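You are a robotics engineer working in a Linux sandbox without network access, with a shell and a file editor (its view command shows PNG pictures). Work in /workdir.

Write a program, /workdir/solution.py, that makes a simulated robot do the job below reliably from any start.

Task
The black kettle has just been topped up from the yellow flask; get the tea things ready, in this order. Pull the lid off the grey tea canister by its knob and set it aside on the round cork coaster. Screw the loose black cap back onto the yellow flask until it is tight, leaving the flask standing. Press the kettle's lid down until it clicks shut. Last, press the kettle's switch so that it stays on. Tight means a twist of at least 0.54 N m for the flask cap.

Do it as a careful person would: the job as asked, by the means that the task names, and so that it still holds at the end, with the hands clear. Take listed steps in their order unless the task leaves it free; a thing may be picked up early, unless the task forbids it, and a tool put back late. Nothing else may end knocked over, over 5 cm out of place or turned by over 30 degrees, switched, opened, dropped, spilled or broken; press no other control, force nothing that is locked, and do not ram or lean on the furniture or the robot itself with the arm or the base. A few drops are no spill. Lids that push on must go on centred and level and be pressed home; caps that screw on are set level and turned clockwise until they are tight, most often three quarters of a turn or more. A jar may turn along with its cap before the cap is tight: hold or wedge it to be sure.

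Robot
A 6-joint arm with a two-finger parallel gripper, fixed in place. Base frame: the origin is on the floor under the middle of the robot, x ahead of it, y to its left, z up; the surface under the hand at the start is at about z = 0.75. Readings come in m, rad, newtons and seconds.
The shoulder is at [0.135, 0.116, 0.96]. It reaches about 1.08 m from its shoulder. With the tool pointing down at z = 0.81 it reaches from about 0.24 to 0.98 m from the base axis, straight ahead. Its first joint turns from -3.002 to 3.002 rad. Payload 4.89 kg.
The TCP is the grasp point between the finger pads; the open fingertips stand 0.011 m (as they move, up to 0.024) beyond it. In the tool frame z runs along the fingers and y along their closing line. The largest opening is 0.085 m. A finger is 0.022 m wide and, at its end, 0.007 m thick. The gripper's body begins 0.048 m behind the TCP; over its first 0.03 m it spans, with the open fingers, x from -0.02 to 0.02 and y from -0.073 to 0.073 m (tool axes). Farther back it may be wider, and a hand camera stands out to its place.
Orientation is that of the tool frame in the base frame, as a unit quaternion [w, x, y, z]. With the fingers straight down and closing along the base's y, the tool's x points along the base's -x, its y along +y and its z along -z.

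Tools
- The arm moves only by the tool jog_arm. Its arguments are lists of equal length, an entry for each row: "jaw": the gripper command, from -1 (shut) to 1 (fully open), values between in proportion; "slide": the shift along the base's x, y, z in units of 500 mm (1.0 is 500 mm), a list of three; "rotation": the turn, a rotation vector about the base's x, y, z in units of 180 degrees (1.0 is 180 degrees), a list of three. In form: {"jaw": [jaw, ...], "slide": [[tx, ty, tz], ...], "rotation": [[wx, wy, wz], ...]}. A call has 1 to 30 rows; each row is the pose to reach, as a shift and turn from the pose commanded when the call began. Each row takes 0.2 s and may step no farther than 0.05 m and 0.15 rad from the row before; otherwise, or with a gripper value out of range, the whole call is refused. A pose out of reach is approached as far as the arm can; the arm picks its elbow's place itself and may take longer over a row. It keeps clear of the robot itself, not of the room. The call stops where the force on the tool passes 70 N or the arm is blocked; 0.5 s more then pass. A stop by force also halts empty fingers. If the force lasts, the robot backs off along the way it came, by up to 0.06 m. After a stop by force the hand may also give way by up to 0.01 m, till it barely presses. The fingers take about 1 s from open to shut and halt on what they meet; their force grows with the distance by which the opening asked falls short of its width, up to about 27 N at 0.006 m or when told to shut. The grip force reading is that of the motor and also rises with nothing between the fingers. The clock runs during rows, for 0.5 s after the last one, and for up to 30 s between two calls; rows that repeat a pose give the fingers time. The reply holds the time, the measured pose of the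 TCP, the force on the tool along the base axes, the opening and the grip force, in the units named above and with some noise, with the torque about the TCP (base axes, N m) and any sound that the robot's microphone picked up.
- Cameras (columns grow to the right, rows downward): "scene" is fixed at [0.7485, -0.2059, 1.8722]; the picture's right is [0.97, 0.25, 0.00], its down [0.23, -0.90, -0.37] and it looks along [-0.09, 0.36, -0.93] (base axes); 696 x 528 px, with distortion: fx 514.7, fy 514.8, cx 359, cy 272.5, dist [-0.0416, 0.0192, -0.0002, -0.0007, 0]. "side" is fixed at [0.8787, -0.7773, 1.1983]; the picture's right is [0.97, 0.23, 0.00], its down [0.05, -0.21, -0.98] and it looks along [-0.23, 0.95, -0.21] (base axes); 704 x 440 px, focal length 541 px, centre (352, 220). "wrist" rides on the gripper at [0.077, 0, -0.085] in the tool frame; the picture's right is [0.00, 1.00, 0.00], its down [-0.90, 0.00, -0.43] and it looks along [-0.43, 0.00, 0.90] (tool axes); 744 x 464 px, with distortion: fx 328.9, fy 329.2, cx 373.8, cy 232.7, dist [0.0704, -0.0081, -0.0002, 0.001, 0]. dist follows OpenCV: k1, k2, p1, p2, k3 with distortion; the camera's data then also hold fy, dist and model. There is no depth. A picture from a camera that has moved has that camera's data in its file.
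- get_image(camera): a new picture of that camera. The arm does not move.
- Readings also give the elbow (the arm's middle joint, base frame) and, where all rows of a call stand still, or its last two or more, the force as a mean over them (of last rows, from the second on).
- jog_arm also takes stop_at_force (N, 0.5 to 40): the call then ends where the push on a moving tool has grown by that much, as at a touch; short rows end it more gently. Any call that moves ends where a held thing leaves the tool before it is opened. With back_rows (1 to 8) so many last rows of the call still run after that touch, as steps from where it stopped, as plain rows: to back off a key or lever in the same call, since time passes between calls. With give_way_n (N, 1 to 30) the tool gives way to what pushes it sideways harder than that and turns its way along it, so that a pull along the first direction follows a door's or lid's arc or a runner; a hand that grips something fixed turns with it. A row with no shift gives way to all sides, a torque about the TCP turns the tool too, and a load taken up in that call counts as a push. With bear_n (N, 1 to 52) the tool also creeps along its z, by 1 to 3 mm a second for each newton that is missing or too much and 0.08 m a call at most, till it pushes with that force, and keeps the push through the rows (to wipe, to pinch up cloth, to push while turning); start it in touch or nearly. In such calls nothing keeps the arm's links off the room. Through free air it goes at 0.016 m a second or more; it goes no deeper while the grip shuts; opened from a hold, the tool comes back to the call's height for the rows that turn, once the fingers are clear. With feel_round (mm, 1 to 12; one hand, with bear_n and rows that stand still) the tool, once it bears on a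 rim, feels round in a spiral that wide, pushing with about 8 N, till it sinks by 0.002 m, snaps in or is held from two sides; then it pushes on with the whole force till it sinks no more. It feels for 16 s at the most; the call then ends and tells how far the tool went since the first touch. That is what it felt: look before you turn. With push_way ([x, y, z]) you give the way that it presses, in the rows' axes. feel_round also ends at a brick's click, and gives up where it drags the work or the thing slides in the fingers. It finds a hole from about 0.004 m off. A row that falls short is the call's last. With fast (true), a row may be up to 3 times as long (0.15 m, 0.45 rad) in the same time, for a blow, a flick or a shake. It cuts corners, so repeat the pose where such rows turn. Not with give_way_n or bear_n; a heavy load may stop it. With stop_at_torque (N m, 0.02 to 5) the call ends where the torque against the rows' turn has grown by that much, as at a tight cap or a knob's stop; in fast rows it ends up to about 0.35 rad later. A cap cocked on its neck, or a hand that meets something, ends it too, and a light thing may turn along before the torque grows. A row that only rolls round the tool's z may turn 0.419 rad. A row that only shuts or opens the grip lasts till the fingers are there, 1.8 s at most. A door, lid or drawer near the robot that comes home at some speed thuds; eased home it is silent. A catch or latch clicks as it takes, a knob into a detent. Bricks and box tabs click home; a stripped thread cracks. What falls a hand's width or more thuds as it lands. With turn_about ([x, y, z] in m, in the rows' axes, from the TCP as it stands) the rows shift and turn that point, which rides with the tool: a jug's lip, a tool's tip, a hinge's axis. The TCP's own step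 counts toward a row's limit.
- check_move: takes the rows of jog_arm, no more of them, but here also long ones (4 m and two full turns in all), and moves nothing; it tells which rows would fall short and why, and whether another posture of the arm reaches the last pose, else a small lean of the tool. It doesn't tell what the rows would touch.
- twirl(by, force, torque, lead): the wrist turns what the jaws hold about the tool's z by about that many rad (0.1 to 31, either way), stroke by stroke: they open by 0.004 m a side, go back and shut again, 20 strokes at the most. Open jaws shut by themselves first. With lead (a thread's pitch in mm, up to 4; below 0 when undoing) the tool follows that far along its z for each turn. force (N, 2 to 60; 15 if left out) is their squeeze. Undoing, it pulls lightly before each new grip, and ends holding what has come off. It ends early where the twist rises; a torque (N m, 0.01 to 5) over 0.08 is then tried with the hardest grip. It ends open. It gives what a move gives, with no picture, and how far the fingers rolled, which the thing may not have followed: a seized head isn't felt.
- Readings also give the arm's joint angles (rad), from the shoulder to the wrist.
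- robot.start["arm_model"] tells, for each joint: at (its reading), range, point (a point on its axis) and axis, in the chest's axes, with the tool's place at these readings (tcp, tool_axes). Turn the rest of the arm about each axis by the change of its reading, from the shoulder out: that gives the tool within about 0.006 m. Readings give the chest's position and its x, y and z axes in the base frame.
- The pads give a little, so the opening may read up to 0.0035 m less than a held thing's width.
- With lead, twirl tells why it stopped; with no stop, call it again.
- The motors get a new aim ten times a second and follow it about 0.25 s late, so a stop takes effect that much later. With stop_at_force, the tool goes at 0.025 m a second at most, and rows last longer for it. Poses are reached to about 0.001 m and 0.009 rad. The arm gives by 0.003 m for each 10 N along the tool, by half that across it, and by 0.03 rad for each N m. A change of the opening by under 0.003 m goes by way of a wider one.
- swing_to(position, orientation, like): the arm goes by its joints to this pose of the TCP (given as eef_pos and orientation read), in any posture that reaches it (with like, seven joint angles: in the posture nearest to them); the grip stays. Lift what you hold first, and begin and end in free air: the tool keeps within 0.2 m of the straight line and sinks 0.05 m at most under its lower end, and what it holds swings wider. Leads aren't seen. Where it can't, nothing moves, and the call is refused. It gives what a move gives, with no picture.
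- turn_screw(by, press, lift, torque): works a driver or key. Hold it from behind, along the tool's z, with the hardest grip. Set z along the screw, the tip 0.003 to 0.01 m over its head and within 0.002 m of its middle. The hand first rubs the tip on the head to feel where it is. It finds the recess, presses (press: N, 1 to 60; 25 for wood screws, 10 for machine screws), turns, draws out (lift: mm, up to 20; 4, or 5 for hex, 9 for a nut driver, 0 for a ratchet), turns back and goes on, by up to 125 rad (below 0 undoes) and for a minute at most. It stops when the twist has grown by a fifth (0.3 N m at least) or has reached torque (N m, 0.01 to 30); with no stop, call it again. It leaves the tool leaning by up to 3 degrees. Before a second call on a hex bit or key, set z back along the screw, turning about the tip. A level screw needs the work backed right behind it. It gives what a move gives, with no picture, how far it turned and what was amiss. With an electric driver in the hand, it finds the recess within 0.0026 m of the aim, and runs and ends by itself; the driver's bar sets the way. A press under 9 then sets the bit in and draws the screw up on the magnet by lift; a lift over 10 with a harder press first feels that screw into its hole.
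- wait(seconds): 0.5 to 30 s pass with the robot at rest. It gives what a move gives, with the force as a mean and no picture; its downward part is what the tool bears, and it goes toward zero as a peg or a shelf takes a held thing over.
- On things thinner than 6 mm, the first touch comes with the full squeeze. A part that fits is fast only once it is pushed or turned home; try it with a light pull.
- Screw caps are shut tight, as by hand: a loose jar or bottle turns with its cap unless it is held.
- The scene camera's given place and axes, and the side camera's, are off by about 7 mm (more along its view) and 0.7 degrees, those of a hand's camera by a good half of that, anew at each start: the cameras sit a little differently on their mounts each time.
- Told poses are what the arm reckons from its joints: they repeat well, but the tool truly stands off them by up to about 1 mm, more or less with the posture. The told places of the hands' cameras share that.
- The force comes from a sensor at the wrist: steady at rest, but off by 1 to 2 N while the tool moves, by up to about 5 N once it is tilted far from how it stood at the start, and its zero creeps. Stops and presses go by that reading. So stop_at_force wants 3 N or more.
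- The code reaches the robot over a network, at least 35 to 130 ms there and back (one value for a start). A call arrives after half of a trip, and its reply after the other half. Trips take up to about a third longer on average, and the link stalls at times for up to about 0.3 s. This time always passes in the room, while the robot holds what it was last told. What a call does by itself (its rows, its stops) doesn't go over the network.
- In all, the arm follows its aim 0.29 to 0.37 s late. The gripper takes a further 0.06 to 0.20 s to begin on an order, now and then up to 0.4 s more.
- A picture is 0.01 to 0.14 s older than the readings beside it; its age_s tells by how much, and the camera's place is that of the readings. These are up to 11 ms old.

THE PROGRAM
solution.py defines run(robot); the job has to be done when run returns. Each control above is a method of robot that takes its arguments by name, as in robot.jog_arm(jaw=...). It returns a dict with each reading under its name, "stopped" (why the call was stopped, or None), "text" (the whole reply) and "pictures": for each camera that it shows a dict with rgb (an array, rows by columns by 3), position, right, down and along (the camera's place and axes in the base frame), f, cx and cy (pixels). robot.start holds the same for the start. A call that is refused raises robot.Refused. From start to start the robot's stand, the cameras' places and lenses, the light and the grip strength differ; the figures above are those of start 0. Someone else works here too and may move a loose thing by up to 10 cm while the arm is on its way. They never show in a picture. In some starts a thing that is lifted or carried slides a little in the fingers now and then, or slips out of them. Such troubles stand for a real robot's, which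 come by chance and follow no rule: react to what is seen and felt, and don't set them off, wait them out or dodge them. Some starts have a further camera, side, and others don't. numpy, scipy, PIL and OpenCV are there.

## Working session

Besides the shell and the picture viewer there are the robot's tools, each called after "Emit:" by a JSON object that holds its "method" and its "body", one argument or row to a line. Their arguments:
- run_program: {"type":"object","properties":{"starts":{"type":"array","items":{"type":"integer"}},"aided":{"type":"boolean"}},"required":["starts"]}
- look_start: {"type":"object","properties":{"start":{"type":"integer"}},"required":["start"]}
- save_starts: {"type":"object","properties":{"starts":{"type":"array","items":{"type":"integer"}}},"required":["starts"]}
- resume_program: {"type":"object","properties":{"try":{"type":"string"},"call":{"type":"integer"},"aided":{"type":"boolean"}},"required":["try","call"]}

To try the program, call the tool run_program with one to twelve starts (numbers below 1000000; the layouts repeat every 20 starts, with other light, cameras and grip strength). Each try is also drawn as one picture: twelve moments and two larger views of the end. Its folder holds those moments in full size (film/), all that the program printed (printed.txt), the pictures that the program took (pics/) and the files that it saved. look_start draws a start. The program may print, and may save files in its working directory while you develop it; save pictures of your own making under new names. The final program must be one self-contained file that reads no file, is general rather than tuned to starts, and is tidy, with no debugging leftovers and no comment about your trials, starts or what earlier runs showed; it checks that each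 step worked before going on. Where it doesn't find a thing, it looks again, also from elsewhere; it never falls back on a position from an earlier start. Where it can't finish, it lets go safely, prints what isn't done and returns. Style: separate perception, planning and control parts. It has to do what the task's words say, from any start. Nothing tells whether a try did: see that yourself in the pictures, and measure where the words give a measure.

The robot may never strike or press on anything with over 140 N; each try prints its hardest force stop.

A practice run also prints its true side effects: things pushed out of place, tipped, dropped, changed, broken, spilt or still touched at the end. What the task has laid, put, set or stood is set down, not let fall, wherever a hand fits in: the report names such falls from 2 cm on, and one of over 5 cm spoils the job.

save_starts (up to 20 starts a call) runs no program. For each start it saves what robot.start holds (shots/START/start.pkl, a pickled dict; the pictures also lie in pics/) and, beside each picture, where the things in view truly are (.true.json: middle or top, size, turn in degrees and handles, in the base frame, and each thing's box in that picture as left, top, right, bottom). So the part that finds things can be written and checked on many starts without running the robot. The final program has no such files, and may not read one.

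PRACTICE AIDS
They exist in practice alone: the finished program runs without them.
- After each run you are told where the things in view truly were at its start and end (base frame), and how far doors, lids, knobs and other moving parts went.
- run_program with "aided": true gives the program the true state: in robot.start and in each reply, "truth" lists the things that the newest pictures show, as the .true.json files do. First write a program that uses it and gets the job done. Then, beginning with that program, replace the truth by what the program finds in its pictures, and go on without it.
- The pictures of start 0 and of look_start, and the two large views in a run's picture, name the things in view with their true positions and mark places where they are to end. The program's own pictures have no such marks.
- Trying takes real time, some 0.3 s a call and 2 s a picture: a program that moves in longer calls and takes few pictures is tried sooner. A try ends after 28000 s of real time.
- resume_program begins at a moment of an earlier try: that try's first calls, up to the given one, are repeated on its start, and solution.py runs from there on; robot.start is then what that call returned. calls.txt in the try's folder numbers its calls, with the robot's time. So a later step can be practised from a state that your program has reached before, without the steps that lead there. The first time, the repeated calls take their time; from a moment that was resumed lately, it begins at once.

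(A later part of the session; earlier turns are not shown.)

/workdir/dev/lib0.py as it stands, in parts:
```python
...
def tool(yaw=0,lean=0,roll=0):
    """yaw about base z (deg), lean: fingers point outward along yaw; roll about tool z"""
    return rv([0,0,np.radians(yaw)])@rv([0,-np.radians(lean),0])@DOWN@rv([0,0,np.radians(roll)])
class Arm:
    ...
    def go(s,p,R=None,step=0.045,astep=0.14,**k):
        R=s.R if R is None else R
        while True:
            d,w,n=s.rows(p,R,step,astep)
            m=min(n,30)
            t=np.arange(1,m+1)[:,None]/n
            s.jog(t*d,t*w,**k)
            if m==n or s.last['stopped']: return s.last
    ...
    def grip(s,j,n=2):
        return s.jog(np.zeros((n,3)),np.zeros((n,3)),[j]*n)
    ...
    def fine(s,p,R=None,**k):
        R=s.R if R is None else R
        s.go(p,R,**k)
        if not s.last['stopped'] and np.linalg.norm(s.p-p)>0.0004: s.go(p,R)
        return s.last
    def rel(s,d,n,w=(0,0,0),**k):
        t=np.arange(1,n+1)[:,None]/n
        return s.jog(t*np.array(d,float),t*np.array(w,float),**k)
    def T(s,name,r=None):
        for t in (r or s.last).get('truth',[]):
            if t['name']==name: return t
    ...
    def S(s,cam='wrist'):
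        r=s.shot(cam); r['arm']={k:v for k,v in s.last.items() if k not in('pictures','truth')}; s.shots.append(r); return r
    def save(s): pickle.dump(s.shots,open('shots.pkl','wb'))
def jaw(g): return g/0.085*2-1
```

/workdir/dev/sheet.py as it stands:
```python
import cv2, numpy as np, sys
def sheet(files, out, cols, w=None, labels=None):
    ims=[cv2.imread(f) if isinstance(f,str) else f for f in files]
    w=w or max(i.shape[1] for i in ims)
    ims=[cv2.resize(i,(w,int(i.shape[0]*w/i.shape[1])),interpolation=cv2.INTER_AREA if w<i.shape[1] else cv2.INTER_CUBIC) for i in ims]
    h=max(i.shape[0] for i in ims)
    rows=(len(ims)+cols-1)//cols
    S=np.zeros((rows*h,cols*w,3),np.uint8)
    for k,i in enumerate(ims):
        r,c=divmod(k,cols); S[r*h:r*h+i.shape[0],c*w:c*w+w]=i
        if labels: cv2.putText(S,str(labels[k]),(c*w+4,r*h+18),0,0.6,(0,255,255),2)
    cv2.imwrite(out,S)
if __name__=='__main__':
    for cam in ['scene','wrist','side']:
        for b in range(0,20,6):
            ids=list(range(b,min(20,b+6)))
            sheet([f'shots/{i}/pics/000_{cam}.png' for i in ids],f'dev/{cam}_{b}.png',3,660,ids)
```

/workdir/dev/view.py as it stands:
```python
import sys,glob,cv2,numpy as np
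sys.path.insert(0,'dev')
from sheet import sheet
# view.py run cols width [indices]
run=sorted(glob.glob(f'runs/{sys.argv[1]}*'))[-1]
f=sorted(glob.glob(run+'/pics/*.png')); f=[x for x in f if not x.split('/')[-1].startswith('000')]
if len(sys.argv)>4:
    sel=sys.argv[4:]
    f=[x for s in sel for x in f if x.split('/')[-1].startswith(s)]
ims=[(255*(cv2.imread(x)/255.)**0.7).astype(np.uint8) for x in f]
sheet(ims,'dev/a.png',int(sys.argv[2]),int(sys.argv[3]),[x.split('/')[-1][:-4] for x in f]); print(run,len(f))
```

```bash
cd /workdir; head -11 runs/007_start0/printed.txt | cut -c1-220
```

```text
start t 29.9 p [0.651, -0.081, 0.9685] F [0.5, -1.0, 8.6] M [-0.24, 0.1, 0.05] gap 0.0557 26.3 stop None
touch z 0.9874 F [0.1, 0.4, 1.4] Mz 0.02 gap 0.0409 | cap 0.955 41.0 flask [0.651, -0.082] -97.0 rel 138.0 j7 -20.8 stopped in row 8: the force on the tool  []
bear50 z 0.9859 F [-6.9, 2.1, 50.1] Mz -0.01 gap 0.044 | cap 0.955 41.0 flask [0.651, -0.082] -97.0 rel 138.0 j7 -20.8  []
turn z 0.9859 F [-6.5, 1.8, 48.4] Mz 0.07 gap 0.044 | cap 0.955 38.0 flask [0.651, -0.082] -97.0 rel 135.0 j7 -17.1  []
turn z 0.9859 F [-7.4, 3.7, 49.9] Mz 0.06 gap 0.044 | cap 0.955 34.0 flask [0.651, -0.082] -97.0 rel 131.0 j7 -13.8  []
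turn z 0.9858 F [-5.2, 2.2, 47.6] Mz 0.04 gap 0.044 | cap 0.954 31.0 flask [0.651, -0.082] -97.0 rel 128.0 j7 -10.4  []
turn z 0.9858 F [-7.6, 4.2, 50.2] Mz 0.05 gap 0.044 | cap 0.954 27.0 flask [0.652, -0.082] -97.0 rel 124.0 j7 -6.8  []
turn z 0.9858 F [-4.5, 1.6, 47.6] Mz 0.04 gap 0.044 | cap 0.954 24.0 flask [0.652, -0.082] -97.0 rel 121.0 j7 -3.4  []
turn z 0.9859 F [-7.6, 3.2, 50.5] Mz 0.11 gap 0.044 | cap 0.954 21.0 flask [0.652, -0.082] -97.0 rel 118.0 j7 -0.5  []
turn z 0.9859 F [-5.2, 1.6, 49.6] Mz 0.21 gap 0.044 | cap 0.954 18.0 flask [0.652, -0.082] -97.0 rel 115.0 j7 2.8  []
turn z 0.9859 F [-4.5, 1.8, 48.4] Mz 0.34 gap 0.044 | cap 0.954 14.0 flask [0.652, -0.082] -97.0 rel 111.0 j7 6.1  []
```

```bash
cd /workdir; cat > dev/e5.py <<'E'
def run(robot):
    a=Arm(robot); a.jaw=-1
    def tt(tag):
        c,f=a.T('flask cap'),a.T('yellow flask'); l=a.last
        print(tag,'z',l['eef_pos'][2],'F',l['contact_force'],'Mz',l['moment'][2],'gap',l['finger_gap'],'flask',f['centre'][:2],f['yaw'],'rel',(c['yaw']-f['yaw'])%360,'j7',round(np.degrees(l['joint angles'][6]),1),(l['stopped'] or '')[:60], [x for x in l['text'].split('\n') if 'heard' in x])
    a.rel((0,0,0.003),1); a.grip(1,1)
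    a.fine((0.651,-0.082,1.0),tool(0,0,0)); a.grip(jaw(0.039),1)
    a.rel((0,0,-0.025),10,stop_at_force=5); tt('touch')
    N=52
    a.rel((0,0,0),10,bear_n=N); tt('bear%d'%N)
    a.rel((0,0,0),16,(0,0,-0.9),bear_n=N,stop_at_torque=0.55); tt('turn')
    for i in range(6):
        a.rel((0,0,0),2,(0,0,-0.06),bear_n=N); tt('turn')
    a.rel((0,0,-0.003),3); tt('push')
    for i in range(5):
        a.rel((0,0,0),2,(0,0,-0.06)); tt('turn')
    a.rel((0,0,0.025),8); tt('up')
E
cat dev/lib0.py dev/e5.py > solution.py
```

```text
(no output)
```

Emit:
{"method": "resume_program", "body": {
  "try": "005_start0",
  "call": 24,
  "aided": true
}}

```text
start 0: the program ran to its end; ended at 65 s after 21 calls; force stops 0; side effects: flask/cap is still touched; picture: runs/008_start0/film.png
truly, at the start (base frame, m): canister middle [0.95, -0.08, 0.817], turned -90.0 degrees; yellow flask middle [0.65, -0.08, 0.856], turned -90.0 degrees; kettle lid middle [0.635, 0.33, 1.022], turned to 82.0 degrees (shut 0.0, open 82.0); kettle switch middle [0.638, 0.233, 0.788], turned to 0.0 degrees (shut 0.0, open 14.0)
truly, at the end (base frame, m): canister middle [0.95, -0.08, 0.817], turned -90.0 degrees; yellow flask middle [0.664, -0.071, 0.858], turned -129.0 degrees; kettle lid middle [0.635, 0.33, 1.022], turned to 82.0 degrees (shut 0.0, open 82.0); kettle switch middle [0.638, 0.233, 0.788], turned to 0.0 degrees (shut 0.0, open 14.0); flask cap middle [0.668, -0.074, 0.956], turned -23.0 degrees; mug middle [0.53, 0.09, 0.797], turned -70.0 degrees; lid middle [0.95, -0.08, 0.893], turned -90.0 degrees; teaspoon middle [0.65, 0.17, 0.757], turned 2.0 degrees; cleaning cloth middle [0.948, 0.137, 0.755], its own corners [[0.854, 0.028, 0.753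], [1.063, 0.038, 0.757], [0.97, 0.171, 0.759], [0.834, 0.233, 0.755]], 88% lying open; kettle middle [0.614, 0.33, 0.864], turned 0.0 degrees
truly, parts that move: kettle lid turns from 0 (shut) to 82 (open) degrees: 82 at the start, 82 to 82 on the way, 82 at the end; kettle switch turns from 0 (shut) to 14 (open) degrees: 0 at the start, 0 to 0 on the way, 0 at the end
touch z 0.9876 F [0.1, 0.5, 1.2] Mz 0.02 gap 0.0389 flask [0.651, -0.082] -97.0 rel 138.0 j7 -20.8 stopped in row 8: the force on the tool changed by as much a []
bear52 z 0.9859 F [-6.4, 0.6, 50.0] Mz 0.01 gap 0.0437 flask [0.651, -0.082] -97.0 rel 138.0 j7 -20.9  []
turn z 0.9873 F [-2.1, 1.1, 6.9] Mz -0.07 gap 0.0381 flask [0.653, -0.082] -100.0 rel 106.0 j7 14.8 stopped in row 12: the torque grew by the amount asked; the  []
turn z 0.9875 F [-3.7, 1.3, 32.2] Mz -0.09 gap 0.0353 flask [0.655, -0.081] -104.0 rel 107.0 j7 18.5  []
turn z 0.9694 F [0.0, 1.3, 17.7] Mz 0.01 gap 0.0773 flask [0.656, -0.08] -106.0 rel 106.0 j7 22.0  []
turn z 0.9572 F [-1.9, -1.9, 17.4] Mz 0.18 gap 0.0879 flask [0.656, -0.08] -106.0 rel 106.0 j7 25.2  []
turn z 0.9511 F [-4.6, -3.6, 27.5] Mz 0.09 gap 0.0879 flask [0.657, -0.078] -107.0 rel 106.0 j7 28.5  []
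turn z 0.9385 F [-5.0, -2.8, 31.1] Mz 0.09 gap 0.0879 flask [0.659, -0.076] -109.0 rel 106.0 j7 31.7  []
turn z 0.9381 F [-7.2, -1.6, 49.1] Mz 0.2 gap 0.0879 flask [0.659, -0.075] -112.0 rel 106.0 j7 35.0  []
push z 0.938 F [-8.2, -1.9, 53.7] Mz 0.09 gap 0.0879 flask [0.659, -0.075] -112.0 rel 106.0 j7 35.2  []
turn z 0.9379 F [-7.8, 0.1, 53.4] Mz 0.18 gap 0.0879 flask [0.66, -0.074] -115.0 rel 106.0 j7 38.4  []
turn z 0.9378 F [-7.1, 1.8, 54.1] Mz 0.26 gap 0.0879 flask [0.661, -0.073] -118.0 rel 106.0 j7 41.6  []
turn z 0.9381 F [-6.9, 3.1, 53.3] Mz 0.25 gap 0.0879 flask [0.662, -0.072] -122.0 rel 106.0 j7 45.3  []
turn z 0.9381 F [-6.3, 4.5, 52.9] Mz 0.19 gap 0.0879 flask [0.662, -0.072] -125.0 rel 106.0 j7 48.7  []
turn z 0.9383 F [-5.5, 5.4, 52.7] Mz 0.24 gap 0.0879 flask [0.663, -0.071] -128.0 rel 106.0 j7 52.4  []
up z 0.9436 F [-2.2, 2.1, 13.8] Mz 0.02 gap 0.0876 flask [0.664, -0.071] -129.0 rel 106.0 j7 53.1  []
```

```bash
cd /workdir; cat > dev/e5.py <<'E'
def run(robot):
    a=Arm(robot); a.jaw=-1
    def tt(tag):
        c,f=a.T('flask cap'),a.T('yellow flask'); l=a.last
        print(tag,l['eef_pos'],'F',l['contact_force'],'Mz',l['moment'][2],'gap',l['finger_gap'],'flask',f['centre'][:2],f['yaw'],'rel',(c['yaw']-f['yaw'])%360,'slip',round(np.degrees(l['joint angles'][6])+c['yaw']),(l['stopped'] or '')[:30], *[x for x in l['text'].split('\n') if 'heard' in x])
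    a.rel((0,0,0.003),1); a.grip(1,1)
    for g in (0.004,0.016,0.024,0.030):
        print('gap',g)
        a.fine(np.r_[a.T('flask cap')['centre'][:2],1.0],tool(0,0,0)); a.grip(jaw(g),1)
        a.rel((0,0,-0.025),10,stop_at_force=5)
        N=52
        a.rel((0,0,0),10,bear_n=N); tt('bear%d'%N)
        c,f=a.T('flask cap'),a.T('yellow flask'); d=np.radians((c['yaw']-f['yaw'])%360-110)
        a.rel((0,0,0),8,(0,0,-d),bear_n=N); tt('turn')
        for i in range(4):
            a.rel((0,0,0),2,(0,0,-0.07),bear_n=N); tt('turn')
        a.rel((0,0,0),8,(0,0,0.45),bear_n=N); tt('back')
        a.rel((0,0,0.025),8)
E
cat dev/lib0.py dev/e5.py > solution.py
```

```text
(no output)
```

Emit:
{"method": "resume_program", "body": {
  "try": "005_start0",
  "call": 24,
  "aided": true
}}

```text
start 0: the program ran to its end; ended at 115 s after 49 calls; force stops 0; side effects: flask/cap is still touched; picture: runs/009_start0/film.png
truly, at the start (base frame, m): canister middle [0.95, -0.08, 0.817], turned -90.0 degrees; yellow flask middle [0.65, -0.08, 0.856], turned -90.0 degrees; kettle lid middle [0.635, 0.33, 1.022], turned to 82.0 degrees (shut 0.0, open 82.0); kettle switch middle [0.638, 0.233, 0.788], turned to 0.0 degrees (shut 0.0, open 14.0)
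truly, at the end (base frame, m): canister middle [0.95, -0.08, 0.817], turned -90.0 degrees; yellow flask middle [0.656, -0.087, 0.856], turned -66.0 degrees; kettle lid middle [0.635, 0.33, 1.022], turned to 82.0 degrees (shut 0.0, open 82.0); kettle switch middle [0.638, 0.233, 0.788], turned to 0.0 degrees (shut 0.0, open 14.0); flask cap middle [0.656, -0.087, 0.954], turned 37.0 degrees; mug middle [0.53, 0.09, 0.797], turned -70.0 degrees; lid middle [0.95, -0.08, 0.893], turned -90.0 degrees; teaspoon middle [0.65, 0.17, 0.757], turned 2.0 degrees; cleaning cloth middle [0.948, 0.137, 0.755], its own corners [[0.854, 0.028, 0.753], [1.063, 0.038, 0.757], [0.97, 0.171, 0.759], [0.834, 0.233, 0.755]], 88% lying open; kettle middle [0.614, 0.33, 0.864], turned 0.0 degrees
truly, parts that move: kettle lid turns from 0 (shut) to 82 (open) degrees: 82 at the start, 82 to 82 on the way, 82 at the end; kettle switch turns from 0 (shut) to 14 (open) degrees: 0 at the start, 0 to 0 on the way, 0 at the end
slip 13 
gap 0.016
bear52 [0.6516, -0.0823, 0.9882] F [-7.0, 2.0, 52.2] Mz 0.01 gap 0.0165 flask [0.652, -0.082] -97.0 rel 112.0 slip -6 
turn [0.6517, -0.0825, 0.9882] F [-7.0, 2.9, 52.3] Mz 0.28 gap 0.0168 flask [0.652, -0.082] -97.0 rel 110.0 slip -7 
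turn [0.6518, -0.0825, 0.9882] F [-5.7, 1.2, 51.8] Mz 0.45 gap 0.0168 flask [0.652, -0.082] -98.0 rel 108.0 slip -6 
turn [0.6518, -0.0824, 0.9881] F [-4.4, 2.7, 51.4] Mz 0.59 gap 0.0168 flask [0.652, -0.082] -99.0 rel 107.0 slip -4 
turn [0.6518, -0.0823, 0.9881] F [-4.0, 1.0, 52.8] Mz 0.57 gap 0.0168 flask [0.652, -0.081] -99.0 rel 105.0 slip -2 
turn [0.652, -0.0826, 0.988] F [-4.1, 0.9, 52.3] Mz 0.58 gap 0.0168 flask [0.652, -0.081] -99.0 rel 105.0 slip 2 
back [0.6543, -0.0813, 0.988] F [2.7, 6.5, 52.0] Mz -0.51 gap 0.0171 flask [0.652, -0.081] -98.0 rel 105.0 slip -21 
gap 0.024
bear52 [0.6496, -0.0832, 0.9874] F [-6.5, 3.7, 51.6] Mz 0.0 gap 0.0255 flask [0.652, -0.081] -98.0 rel 105.0 slip -17 
turn [0.6497, -0.0837, 0.9874] F [-3.6, 1.5, 50.9] Mz -0.59 gap 0.0255 flask [0.652, -0.082] -96.0 rel 107.0 slip -17 
turn [0.6497, -0.0833, 0.9874] F [-3.8, 2.1, 51.0] Mz 0.6 gap 0.0255 flask [0.652, -0.082] -96.0 rel 105.0 slip -17 
turn [0.6505, -0.0832, 0.9876] F [-2.3, 2.1, 50.8] Mz 0.66 gap 0.0255 flask [0.653, -0.082] -98.0 rel 104.0 slip -16 
turn [0.6509, -0.0834, 0.9875] F [-0.6, 1.6, 50.6] Mz 0.68 gap 0.0255 flask [0.654, -0.082] -101.0 rel 103.0 slip -16 
turn [0.6514, -0.0839, 0.9875] F [-0.2, 0.5, 50.2] Mz 0.68 gap 0.0255 flask [0.654, -0.083] -105.0 rel 103.0 slip -16 
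back [0.6508, -0.0848, 0.9875] F [-3.1, -1.1, 52.3] Mz -0.73 gap 0.0263 flask [0.653, -0.084] -84.0 rel 103.0 slip -18 
gap 0.03
bear52 [0.6537, -0.0846, 0.987] F [-7.2, 1.7, 52.1] Mz 0.01 gap 0.0325 flask [0.654, -0.084] -83.0 rel 103.0 slip -1 
turn [0.6545, -0.0851, 0.9871] F [-2.7, 0.8, 51.2] Mz -0.71 gap 0.0325 flask [0.655, -0.086] -77.0 rel 103.0 slip -1 
turn [0.655, -0.0852, 0.987] F [-2.7, -0.1, 54.1] Mz 0.7 gap 0.0328 flask [0.655, -0.086] -78.0 rel 103.0 slip 0 
turn [0.6555, -0.0846, 0.987] F [0.2, 2.2, 52.8] Mz 0.66 gap 0.0328 flask [0.656, -0.086] -82.0 rel 103.0 slip 0 
turn [0.6556, -0.085, 0.9871] F [-0.1, -1.2, 50.7] Mz 0.7 gap 0.0325 flask [0.656, -0.086] -86.0 rel 103.0 slip 0 
turn [0.6557, -0.0857, 0.9871] F [-0.1, -0.6, 50.8] Mz 0.72 gap 0.0325 flask [0.656, -0.087] -89.0 rel 102.0 slip 0 
back [0.655, -0.0859, 0.9869] F [-3.4, 0.5, 52.7] Mz -0.75 gap 0.0328 flask [0.656, -0.087] -67.0 rel 102.0 slip -1
```

```bash
cd /workdir; cat > dev/e6.py <<'E'
def run(robot):
    a=Arm(robot)
    def tt(tag):
        l=a.last; k=a.T('kettle')
        print(tag,l['eef_pos'],'F',l['contact_force'],'gap',l['finger_gap'],'lid',a.T('kettle lid')['now'],'sw',a.T('kettle switch')['now'],k and (k['centre'],k['yaw']),(l['stopped'] or '')[:50], *[x for x in l['text'].split('\n') if 'heard' in x])
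    P=np.array(a.T('kettle lid')['pivot']); sw=np.array(a.T('kettle switch')['handles'][0])
    R=tool(0,0,0)
    a.go(P+[-0.02,0,0.25],R); a.S(); a.go(P+[0.05,0,0.2],R); a.S(); a.grip(jaw(0.044),1)
    def at(th,h=0.014,rho=0.088):
        th=np.radians(th); c=P+rho*np.array([-np.cos(th),0,np.sin(th)])+h*np.array([np.sin(th),0,np.cos(th)])
        return c+[0.011,0,0.022]
    a.go(at(95),R,step=0.02); tt('behind'); a.S('side')
    for th in (82,70,55,40,25,15,8):
        a.go(at(th),R,step=0.01); tt(th)
        if th in(55,15): a.S('side'); a.S()
    for i in range(14):
        a.rel((0,0,-0.002),1); tt('down')
        if a.last['contact_force'][2]>18: break
    a.rel((0,0,0.08),4); tt('up'); a.S(); a.S('side')
    u=np.array([0.5,-0.866,0])
    a.go(sw+[-0.0,-0.03,0.33],tool(0,0,0)); a.S()
    a.go(sw+[0.03,-0.05,0.30],tool(60,0,0)); a.S()
    R=tool(120,15,0); a.jaw=-1
    a.go(sw-R[:,2]*0.3,R); a.go(sw-R[:,2]*0.1,R); a.S(); a.fine(sw-R[:,2]*0.024+[0,0,0.008],R,step=0.02); a.S(); tt('over'); a.S('scene')
    for i in range(14):
        a.rel((0,0,-0.002),1); tt('down')
        if a.last['contact_force'][2]>12: break
    a.rel(-R[:,2]*0.08,4); tt('up'); a.S(); a.go(sw-R[:,2]*0.3,R); a.go(sw+[-0.0,-0.03,0.33],tool(0,0,0)); a.S(); a.S('side'); tt('end')
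    a.save()
E
cat dev/lib0.py dev/e6.py > solution.py
```

```text
(no output)
```

Emit:
{"method": "run_program", "body": {
  "starts": [0],
  "aided": true
}}

```text
start 0: the program ran to its end; ended at 65 s after 66 calls; force stops 0; side effects: none; picture: runs/010_start0/film.png
truly, at the start (base frame, m): canister middle [0.95, -0.08, 0.817], turned -90.0 degrees; yellow flask middle [0.65, -0.08, 0.856], turned -90.0 degrees; kettle lid middle [0.635, 0.33, 1.022], turned to 82.0 degrees (shut 0.0, open 82.0); kettle switch middle [0.638, 0.233, 0.788], turned to 0.0 degrees (shut 0.0, open 14.0)
truly, at the end (base frame, m): canister middle [0.95, -0.08, 0.817], turned -90.0 degrees; yellow flask middle [0.65, -0.08, 0.856], turned -90.0 degrees; kettle lid middle [0.586, 0.33, 0.965], turned to -0.0 degrees (shut 0.0, open 82.0); kettle switch middle [0.638, 0.234, 0.779], turned to 14.0 degrees (shut 0.0, open 14.0); kettle middle [0.614, 0.33, 0.864], turned 0.0 degrees; mug middle [0.53, 0.09, 0.797], turned -70.0 degrees; teaspoon middle [0.65, 0.17, 0.757], turned 2.0 degrees; kettle base plug middle [0.78, 0.488, 0.9], turned 0.0 degrees; kettle base middle [0.582, 0.33, 0.761], turned 0.0 degrees; slop bowl middle [0.815, 0.33, 0.785], turned -90.0 degrees; kettle base cord middle [0.716, 0.457, 0.776]
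truly, parts that move: kettle lid turns from 0 (shut) to 82 (open) degrees: 82 at the start, -0 to 82 on the way, -0 at the end; kettle switch turns from 0 (shut) to 14 (open) degrees: 0 at the start, 0 to 14 on the way, 14 at the end; surface cleaner bottle trigger turns from 0 (shut) to 20 (open) degrees: -0 at the start, -0 to -0 on the way, -0 at the end
p 0.0445 lid -0.0 sw 0.0 ([0.614, 0.33, 0.864], 0.0) 
down [0.5696, 0.3301, 0.9931] F [-0.3, -0.2, 0.6] gap 0.0445 lid -0.0 sw 0.0 ([0.614, 0.33, 0.864], 0.0) 
down [0.5696, 0.3302, 0.9928] F [-0.4, -0.4, 4.2] gap 0.0448 lid -0.0 sw 0.0 ([0.614, 0.33, 0.864], 0.0) 
down [0.5692, 0.3302, 0.9924] F [-1.5, 0.4, 6.2] gap 0.0451 lid -0.0 sw 0.0 ([0.614, 0.33, 0.864], 0.0) 
down [0.5693, 0.3305, 0.9924] F [-2.9, -0.1, 11.0] gap 0.0445 lid -0.0 sw 0.0 ([0.614, 0.33, 0.864], 0.0) 
down [0.5694, 0.3302, 0.9923] F [-4.3, 1.1, 14.9] gap 0.0448 lid -0.0 sw 0.0 ([0.614, 0.33, 0.864], 0.0) 
up [0.5702, 0.3302, 1.0026] F [0.7, 0.2, -1.1] gap 0.0431 lid -0.0 sw 0.0 ([0.614, 0.33, 0.864], 0.0) stopped in row 3: the held thing left the tool; th
over [0.6432, 0.2237, 0.8238] F [-0.3, -0.4, 0.3] gap 0.0 lid -0.0 sw 0.0 ([0.614, 0.33, 0.864], 0.0) 
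down [0.6431, 0.2241, 0.8215] F [-0.2, -0.4, 0.5] gap 0.0 lid -0.0 sw 0.0 ([0.614, 0.33, 0.864], 0.0) 
down [0.6432, 0.2239, 0.8196] F [0.0, -0.6, 0.6] gap 0.0 lid -0.0 sw 0.0 ([0.614, 0.33, 0.864], 0.0) 
down [0.6429, 0.224, 0.8175] F [0.1, -0.4, 0.1] gap 0.0 lid -0.0 sw 0.0 ([0.614, 0.33, 0.864], 0.0) 
down [0.6436, 0.2239, 0.8157] F [-0.5, -0.1, 0.8] gap 0.0 lid -0.0 sw 0.3 ([0.614, 0.33, 0.864], 0.0) 
down [0.6436, 0.2239, 0.814] F [-0.1, 0.2, 2.0] gap 0.0 lid -0.0 sw 2.0 ([0.614, 0.33, 0.864], 0.0) 
down [0.6435, 0.2239, 0.812] F [-0.4, -0.2, 1.2] gap 0.0 lid -0.0 sw 4.0 ([0.614, 0.33, 0.864], 0.0) 
down [0.6436, 0.2239, 0.81] F [-0.6, 0.0, 0.9] gap 0.0 lid -0.0 sw 6.1 ([0.614, 0.33, 0.864], 0.0) 
down [0.6437, 0.2241, 0.8081] F [-0.3, -0.6, 0.6] gap 0.0 lid -0.0 sw 14.0 ([0.614, 0.33, 0.864], 0.0)  heard: click
down [0.6435, 0.2239, 0.8059] F [-0.2, -0.5, 0.6] gap 0.0 lid -0.0 sw 14.0 ([0.614, 0.33, 0.864], 0.0) 
down [0.6434, 0.2239, 0.8039] F [-0.4, -0.5, 0.4] gap 0.0 lid -0.0 sw 14.0 ([0.614, 0.33, 0.864], 0.0) 
down [0.6437, 0.2239, 0.8023] F [-0.7, -0.5, 2.0] gap 0.0 lid -0.0 sw 14.0 ([0.614, 0.33, 0.864], 0.0) 
down [0.6437, 0.2239, 0.8021] F [-2.0, -0.5, 7.9] gap 0.0 lid -0.0 sw 14.0 ([0.614, 0.33, 0.864], 0.0) 
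down [0.6439, 0.2239, 0.8021] F [-2.7, -0.4, 10.5] gap 0.0 lid -0.0 sw 14.0 ([0.614, 0.33, 0.864], 0.0) 
down [0.6441, 0.2239, 0.8018] F [-3.5, -0.8, 14.7] gap 0.0 lid -0.0 sw 14.0 ([0.614, 0.329, 0.864], 0.0) 
up [0.6534, 0.2055, 0.8733] F [-0.3, -0.4, 0.3] gap 0.0 lid -0.0 sw 14.0 ([0.614, 0.33, 0.864], 0.0) 
end [0.6405, 0.1986, 1.1218] F [0.0, 0.2, -0.1] gap 0.0 lid -0.0 sw 14.0 ([0.614, 0.33, 0.864], 0.0)
```

```bash
cd /workdir; head -19 runs/010_start0/printed.txt | cut -c1-170 | sed 's/(\[0.614, 0.33, 0.864\], 0.0)//'; grep '^up' runs/010_start0/printed.txt | head -1;  python3 dev/view.py 010 5 400
```

```text
behind [0.6766, 0.3304, 1.0731] F [0.3, 0.6, 0.2] gap 0.0445 lid 82.0 sw 0.0  
82 [0.6566, 0.3302, 1.0761] F [0.2, 0.6, 0.5] gap 0.0445 lid 82.0 sw 0.0  
70 [0.6379, 0.3296, 1.0747] F [0.5, 0.3, -0.2] gap 0.0445 lid 75.9 sw 0.0  
55 [0.6162, 0.3303, 1.0674] F [0.4, 0.2, -0.3] gap 0.0445 lid -0.0 sw 0.0   heard: click
40 [0.5963, 0.33, 1.0536] F [0.5, 0.5, 0.2] gap 0.0445 lid -0.0 sw 0.0  
25 [0.5819, 0.3297, 1.0372] F [0.3, -0.1, 0.1] gap 0.0445 lid -0.0 sw 0.0  
15 [0.5736, 0.3301, 1.0233] F [0.1, 0.7, 0.0] gap 0.0445 lid -0.0 sw 0.0  
8 [0.5695, 0.3297, 1.0133] F [0.1, 0.5, 0.4] gap 0.0445 lid -0.0 sw 0.0  
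down [0.5696, 0.3297, 1.0111] F [0.1, 0.4, 0.3] gap 0.0445 lid -0.0 sw 0.0  
down [0.5697, 0.3297, 1.0091] F [0.0, 0.3, -0.1] gap 0.0445 lid -0.0 sw 0.0  
down [0.5693, 0.3298, 1.007] F [-0.2, 0.3, 0.5] gap 0.0445 lid -0.0 sw 0.0  
down [0.5693, 0.3297, 1.005] F [0.1, 0.3, 0.2] gap 0.0445 lid -0.0 sw 0.0  
down [0.5696, 0.3297, 1.0032] F [0.2, 0.8, 0.4] gap 0.0445 lid -0.0 sw 0.0  
down [0.5696, 0.33, 1.0011] F [0.2, 0.6, 0.4] gap 0.0445 lid -0.0 sw 0.0  
down [0.5696, 0.3298, 0.999] F [-0.1, 0.2, 0.1] gap 0.0445 lid -0.0 sw 0.0  
down [0.5697, 0.3298, 0.9969] F [-0.4, 0.6, 0.2] gap 0.0445 lid -0.0 sw 0.0  
down [0.5695, 0.3298, 0.9946] F [0.2, 0.2, 0.1] gap 0.0445 lid -0.0 sw 0.0  
down [0.5696, 0.3301, 0.9931] F [-0.3, -0.2, 0.6] gap 0.0445 lid -0.0 sw 0.0  
down [0.5696, 0.3302, 0.9928] F [-0.4, -0.4, 4.2] gap 0.0448 lid -0.0 sw 0.0  
up [0.5702, 0.3302, 1.0026] F [0.7, 0.2, -1.1] gap 0.0431 lid -0.0 sw 0.0 ([0.614, 0.33, 0.864], 0.0) stopped in row 3: the held thing left the tool; th
runs/010_start0 17
```

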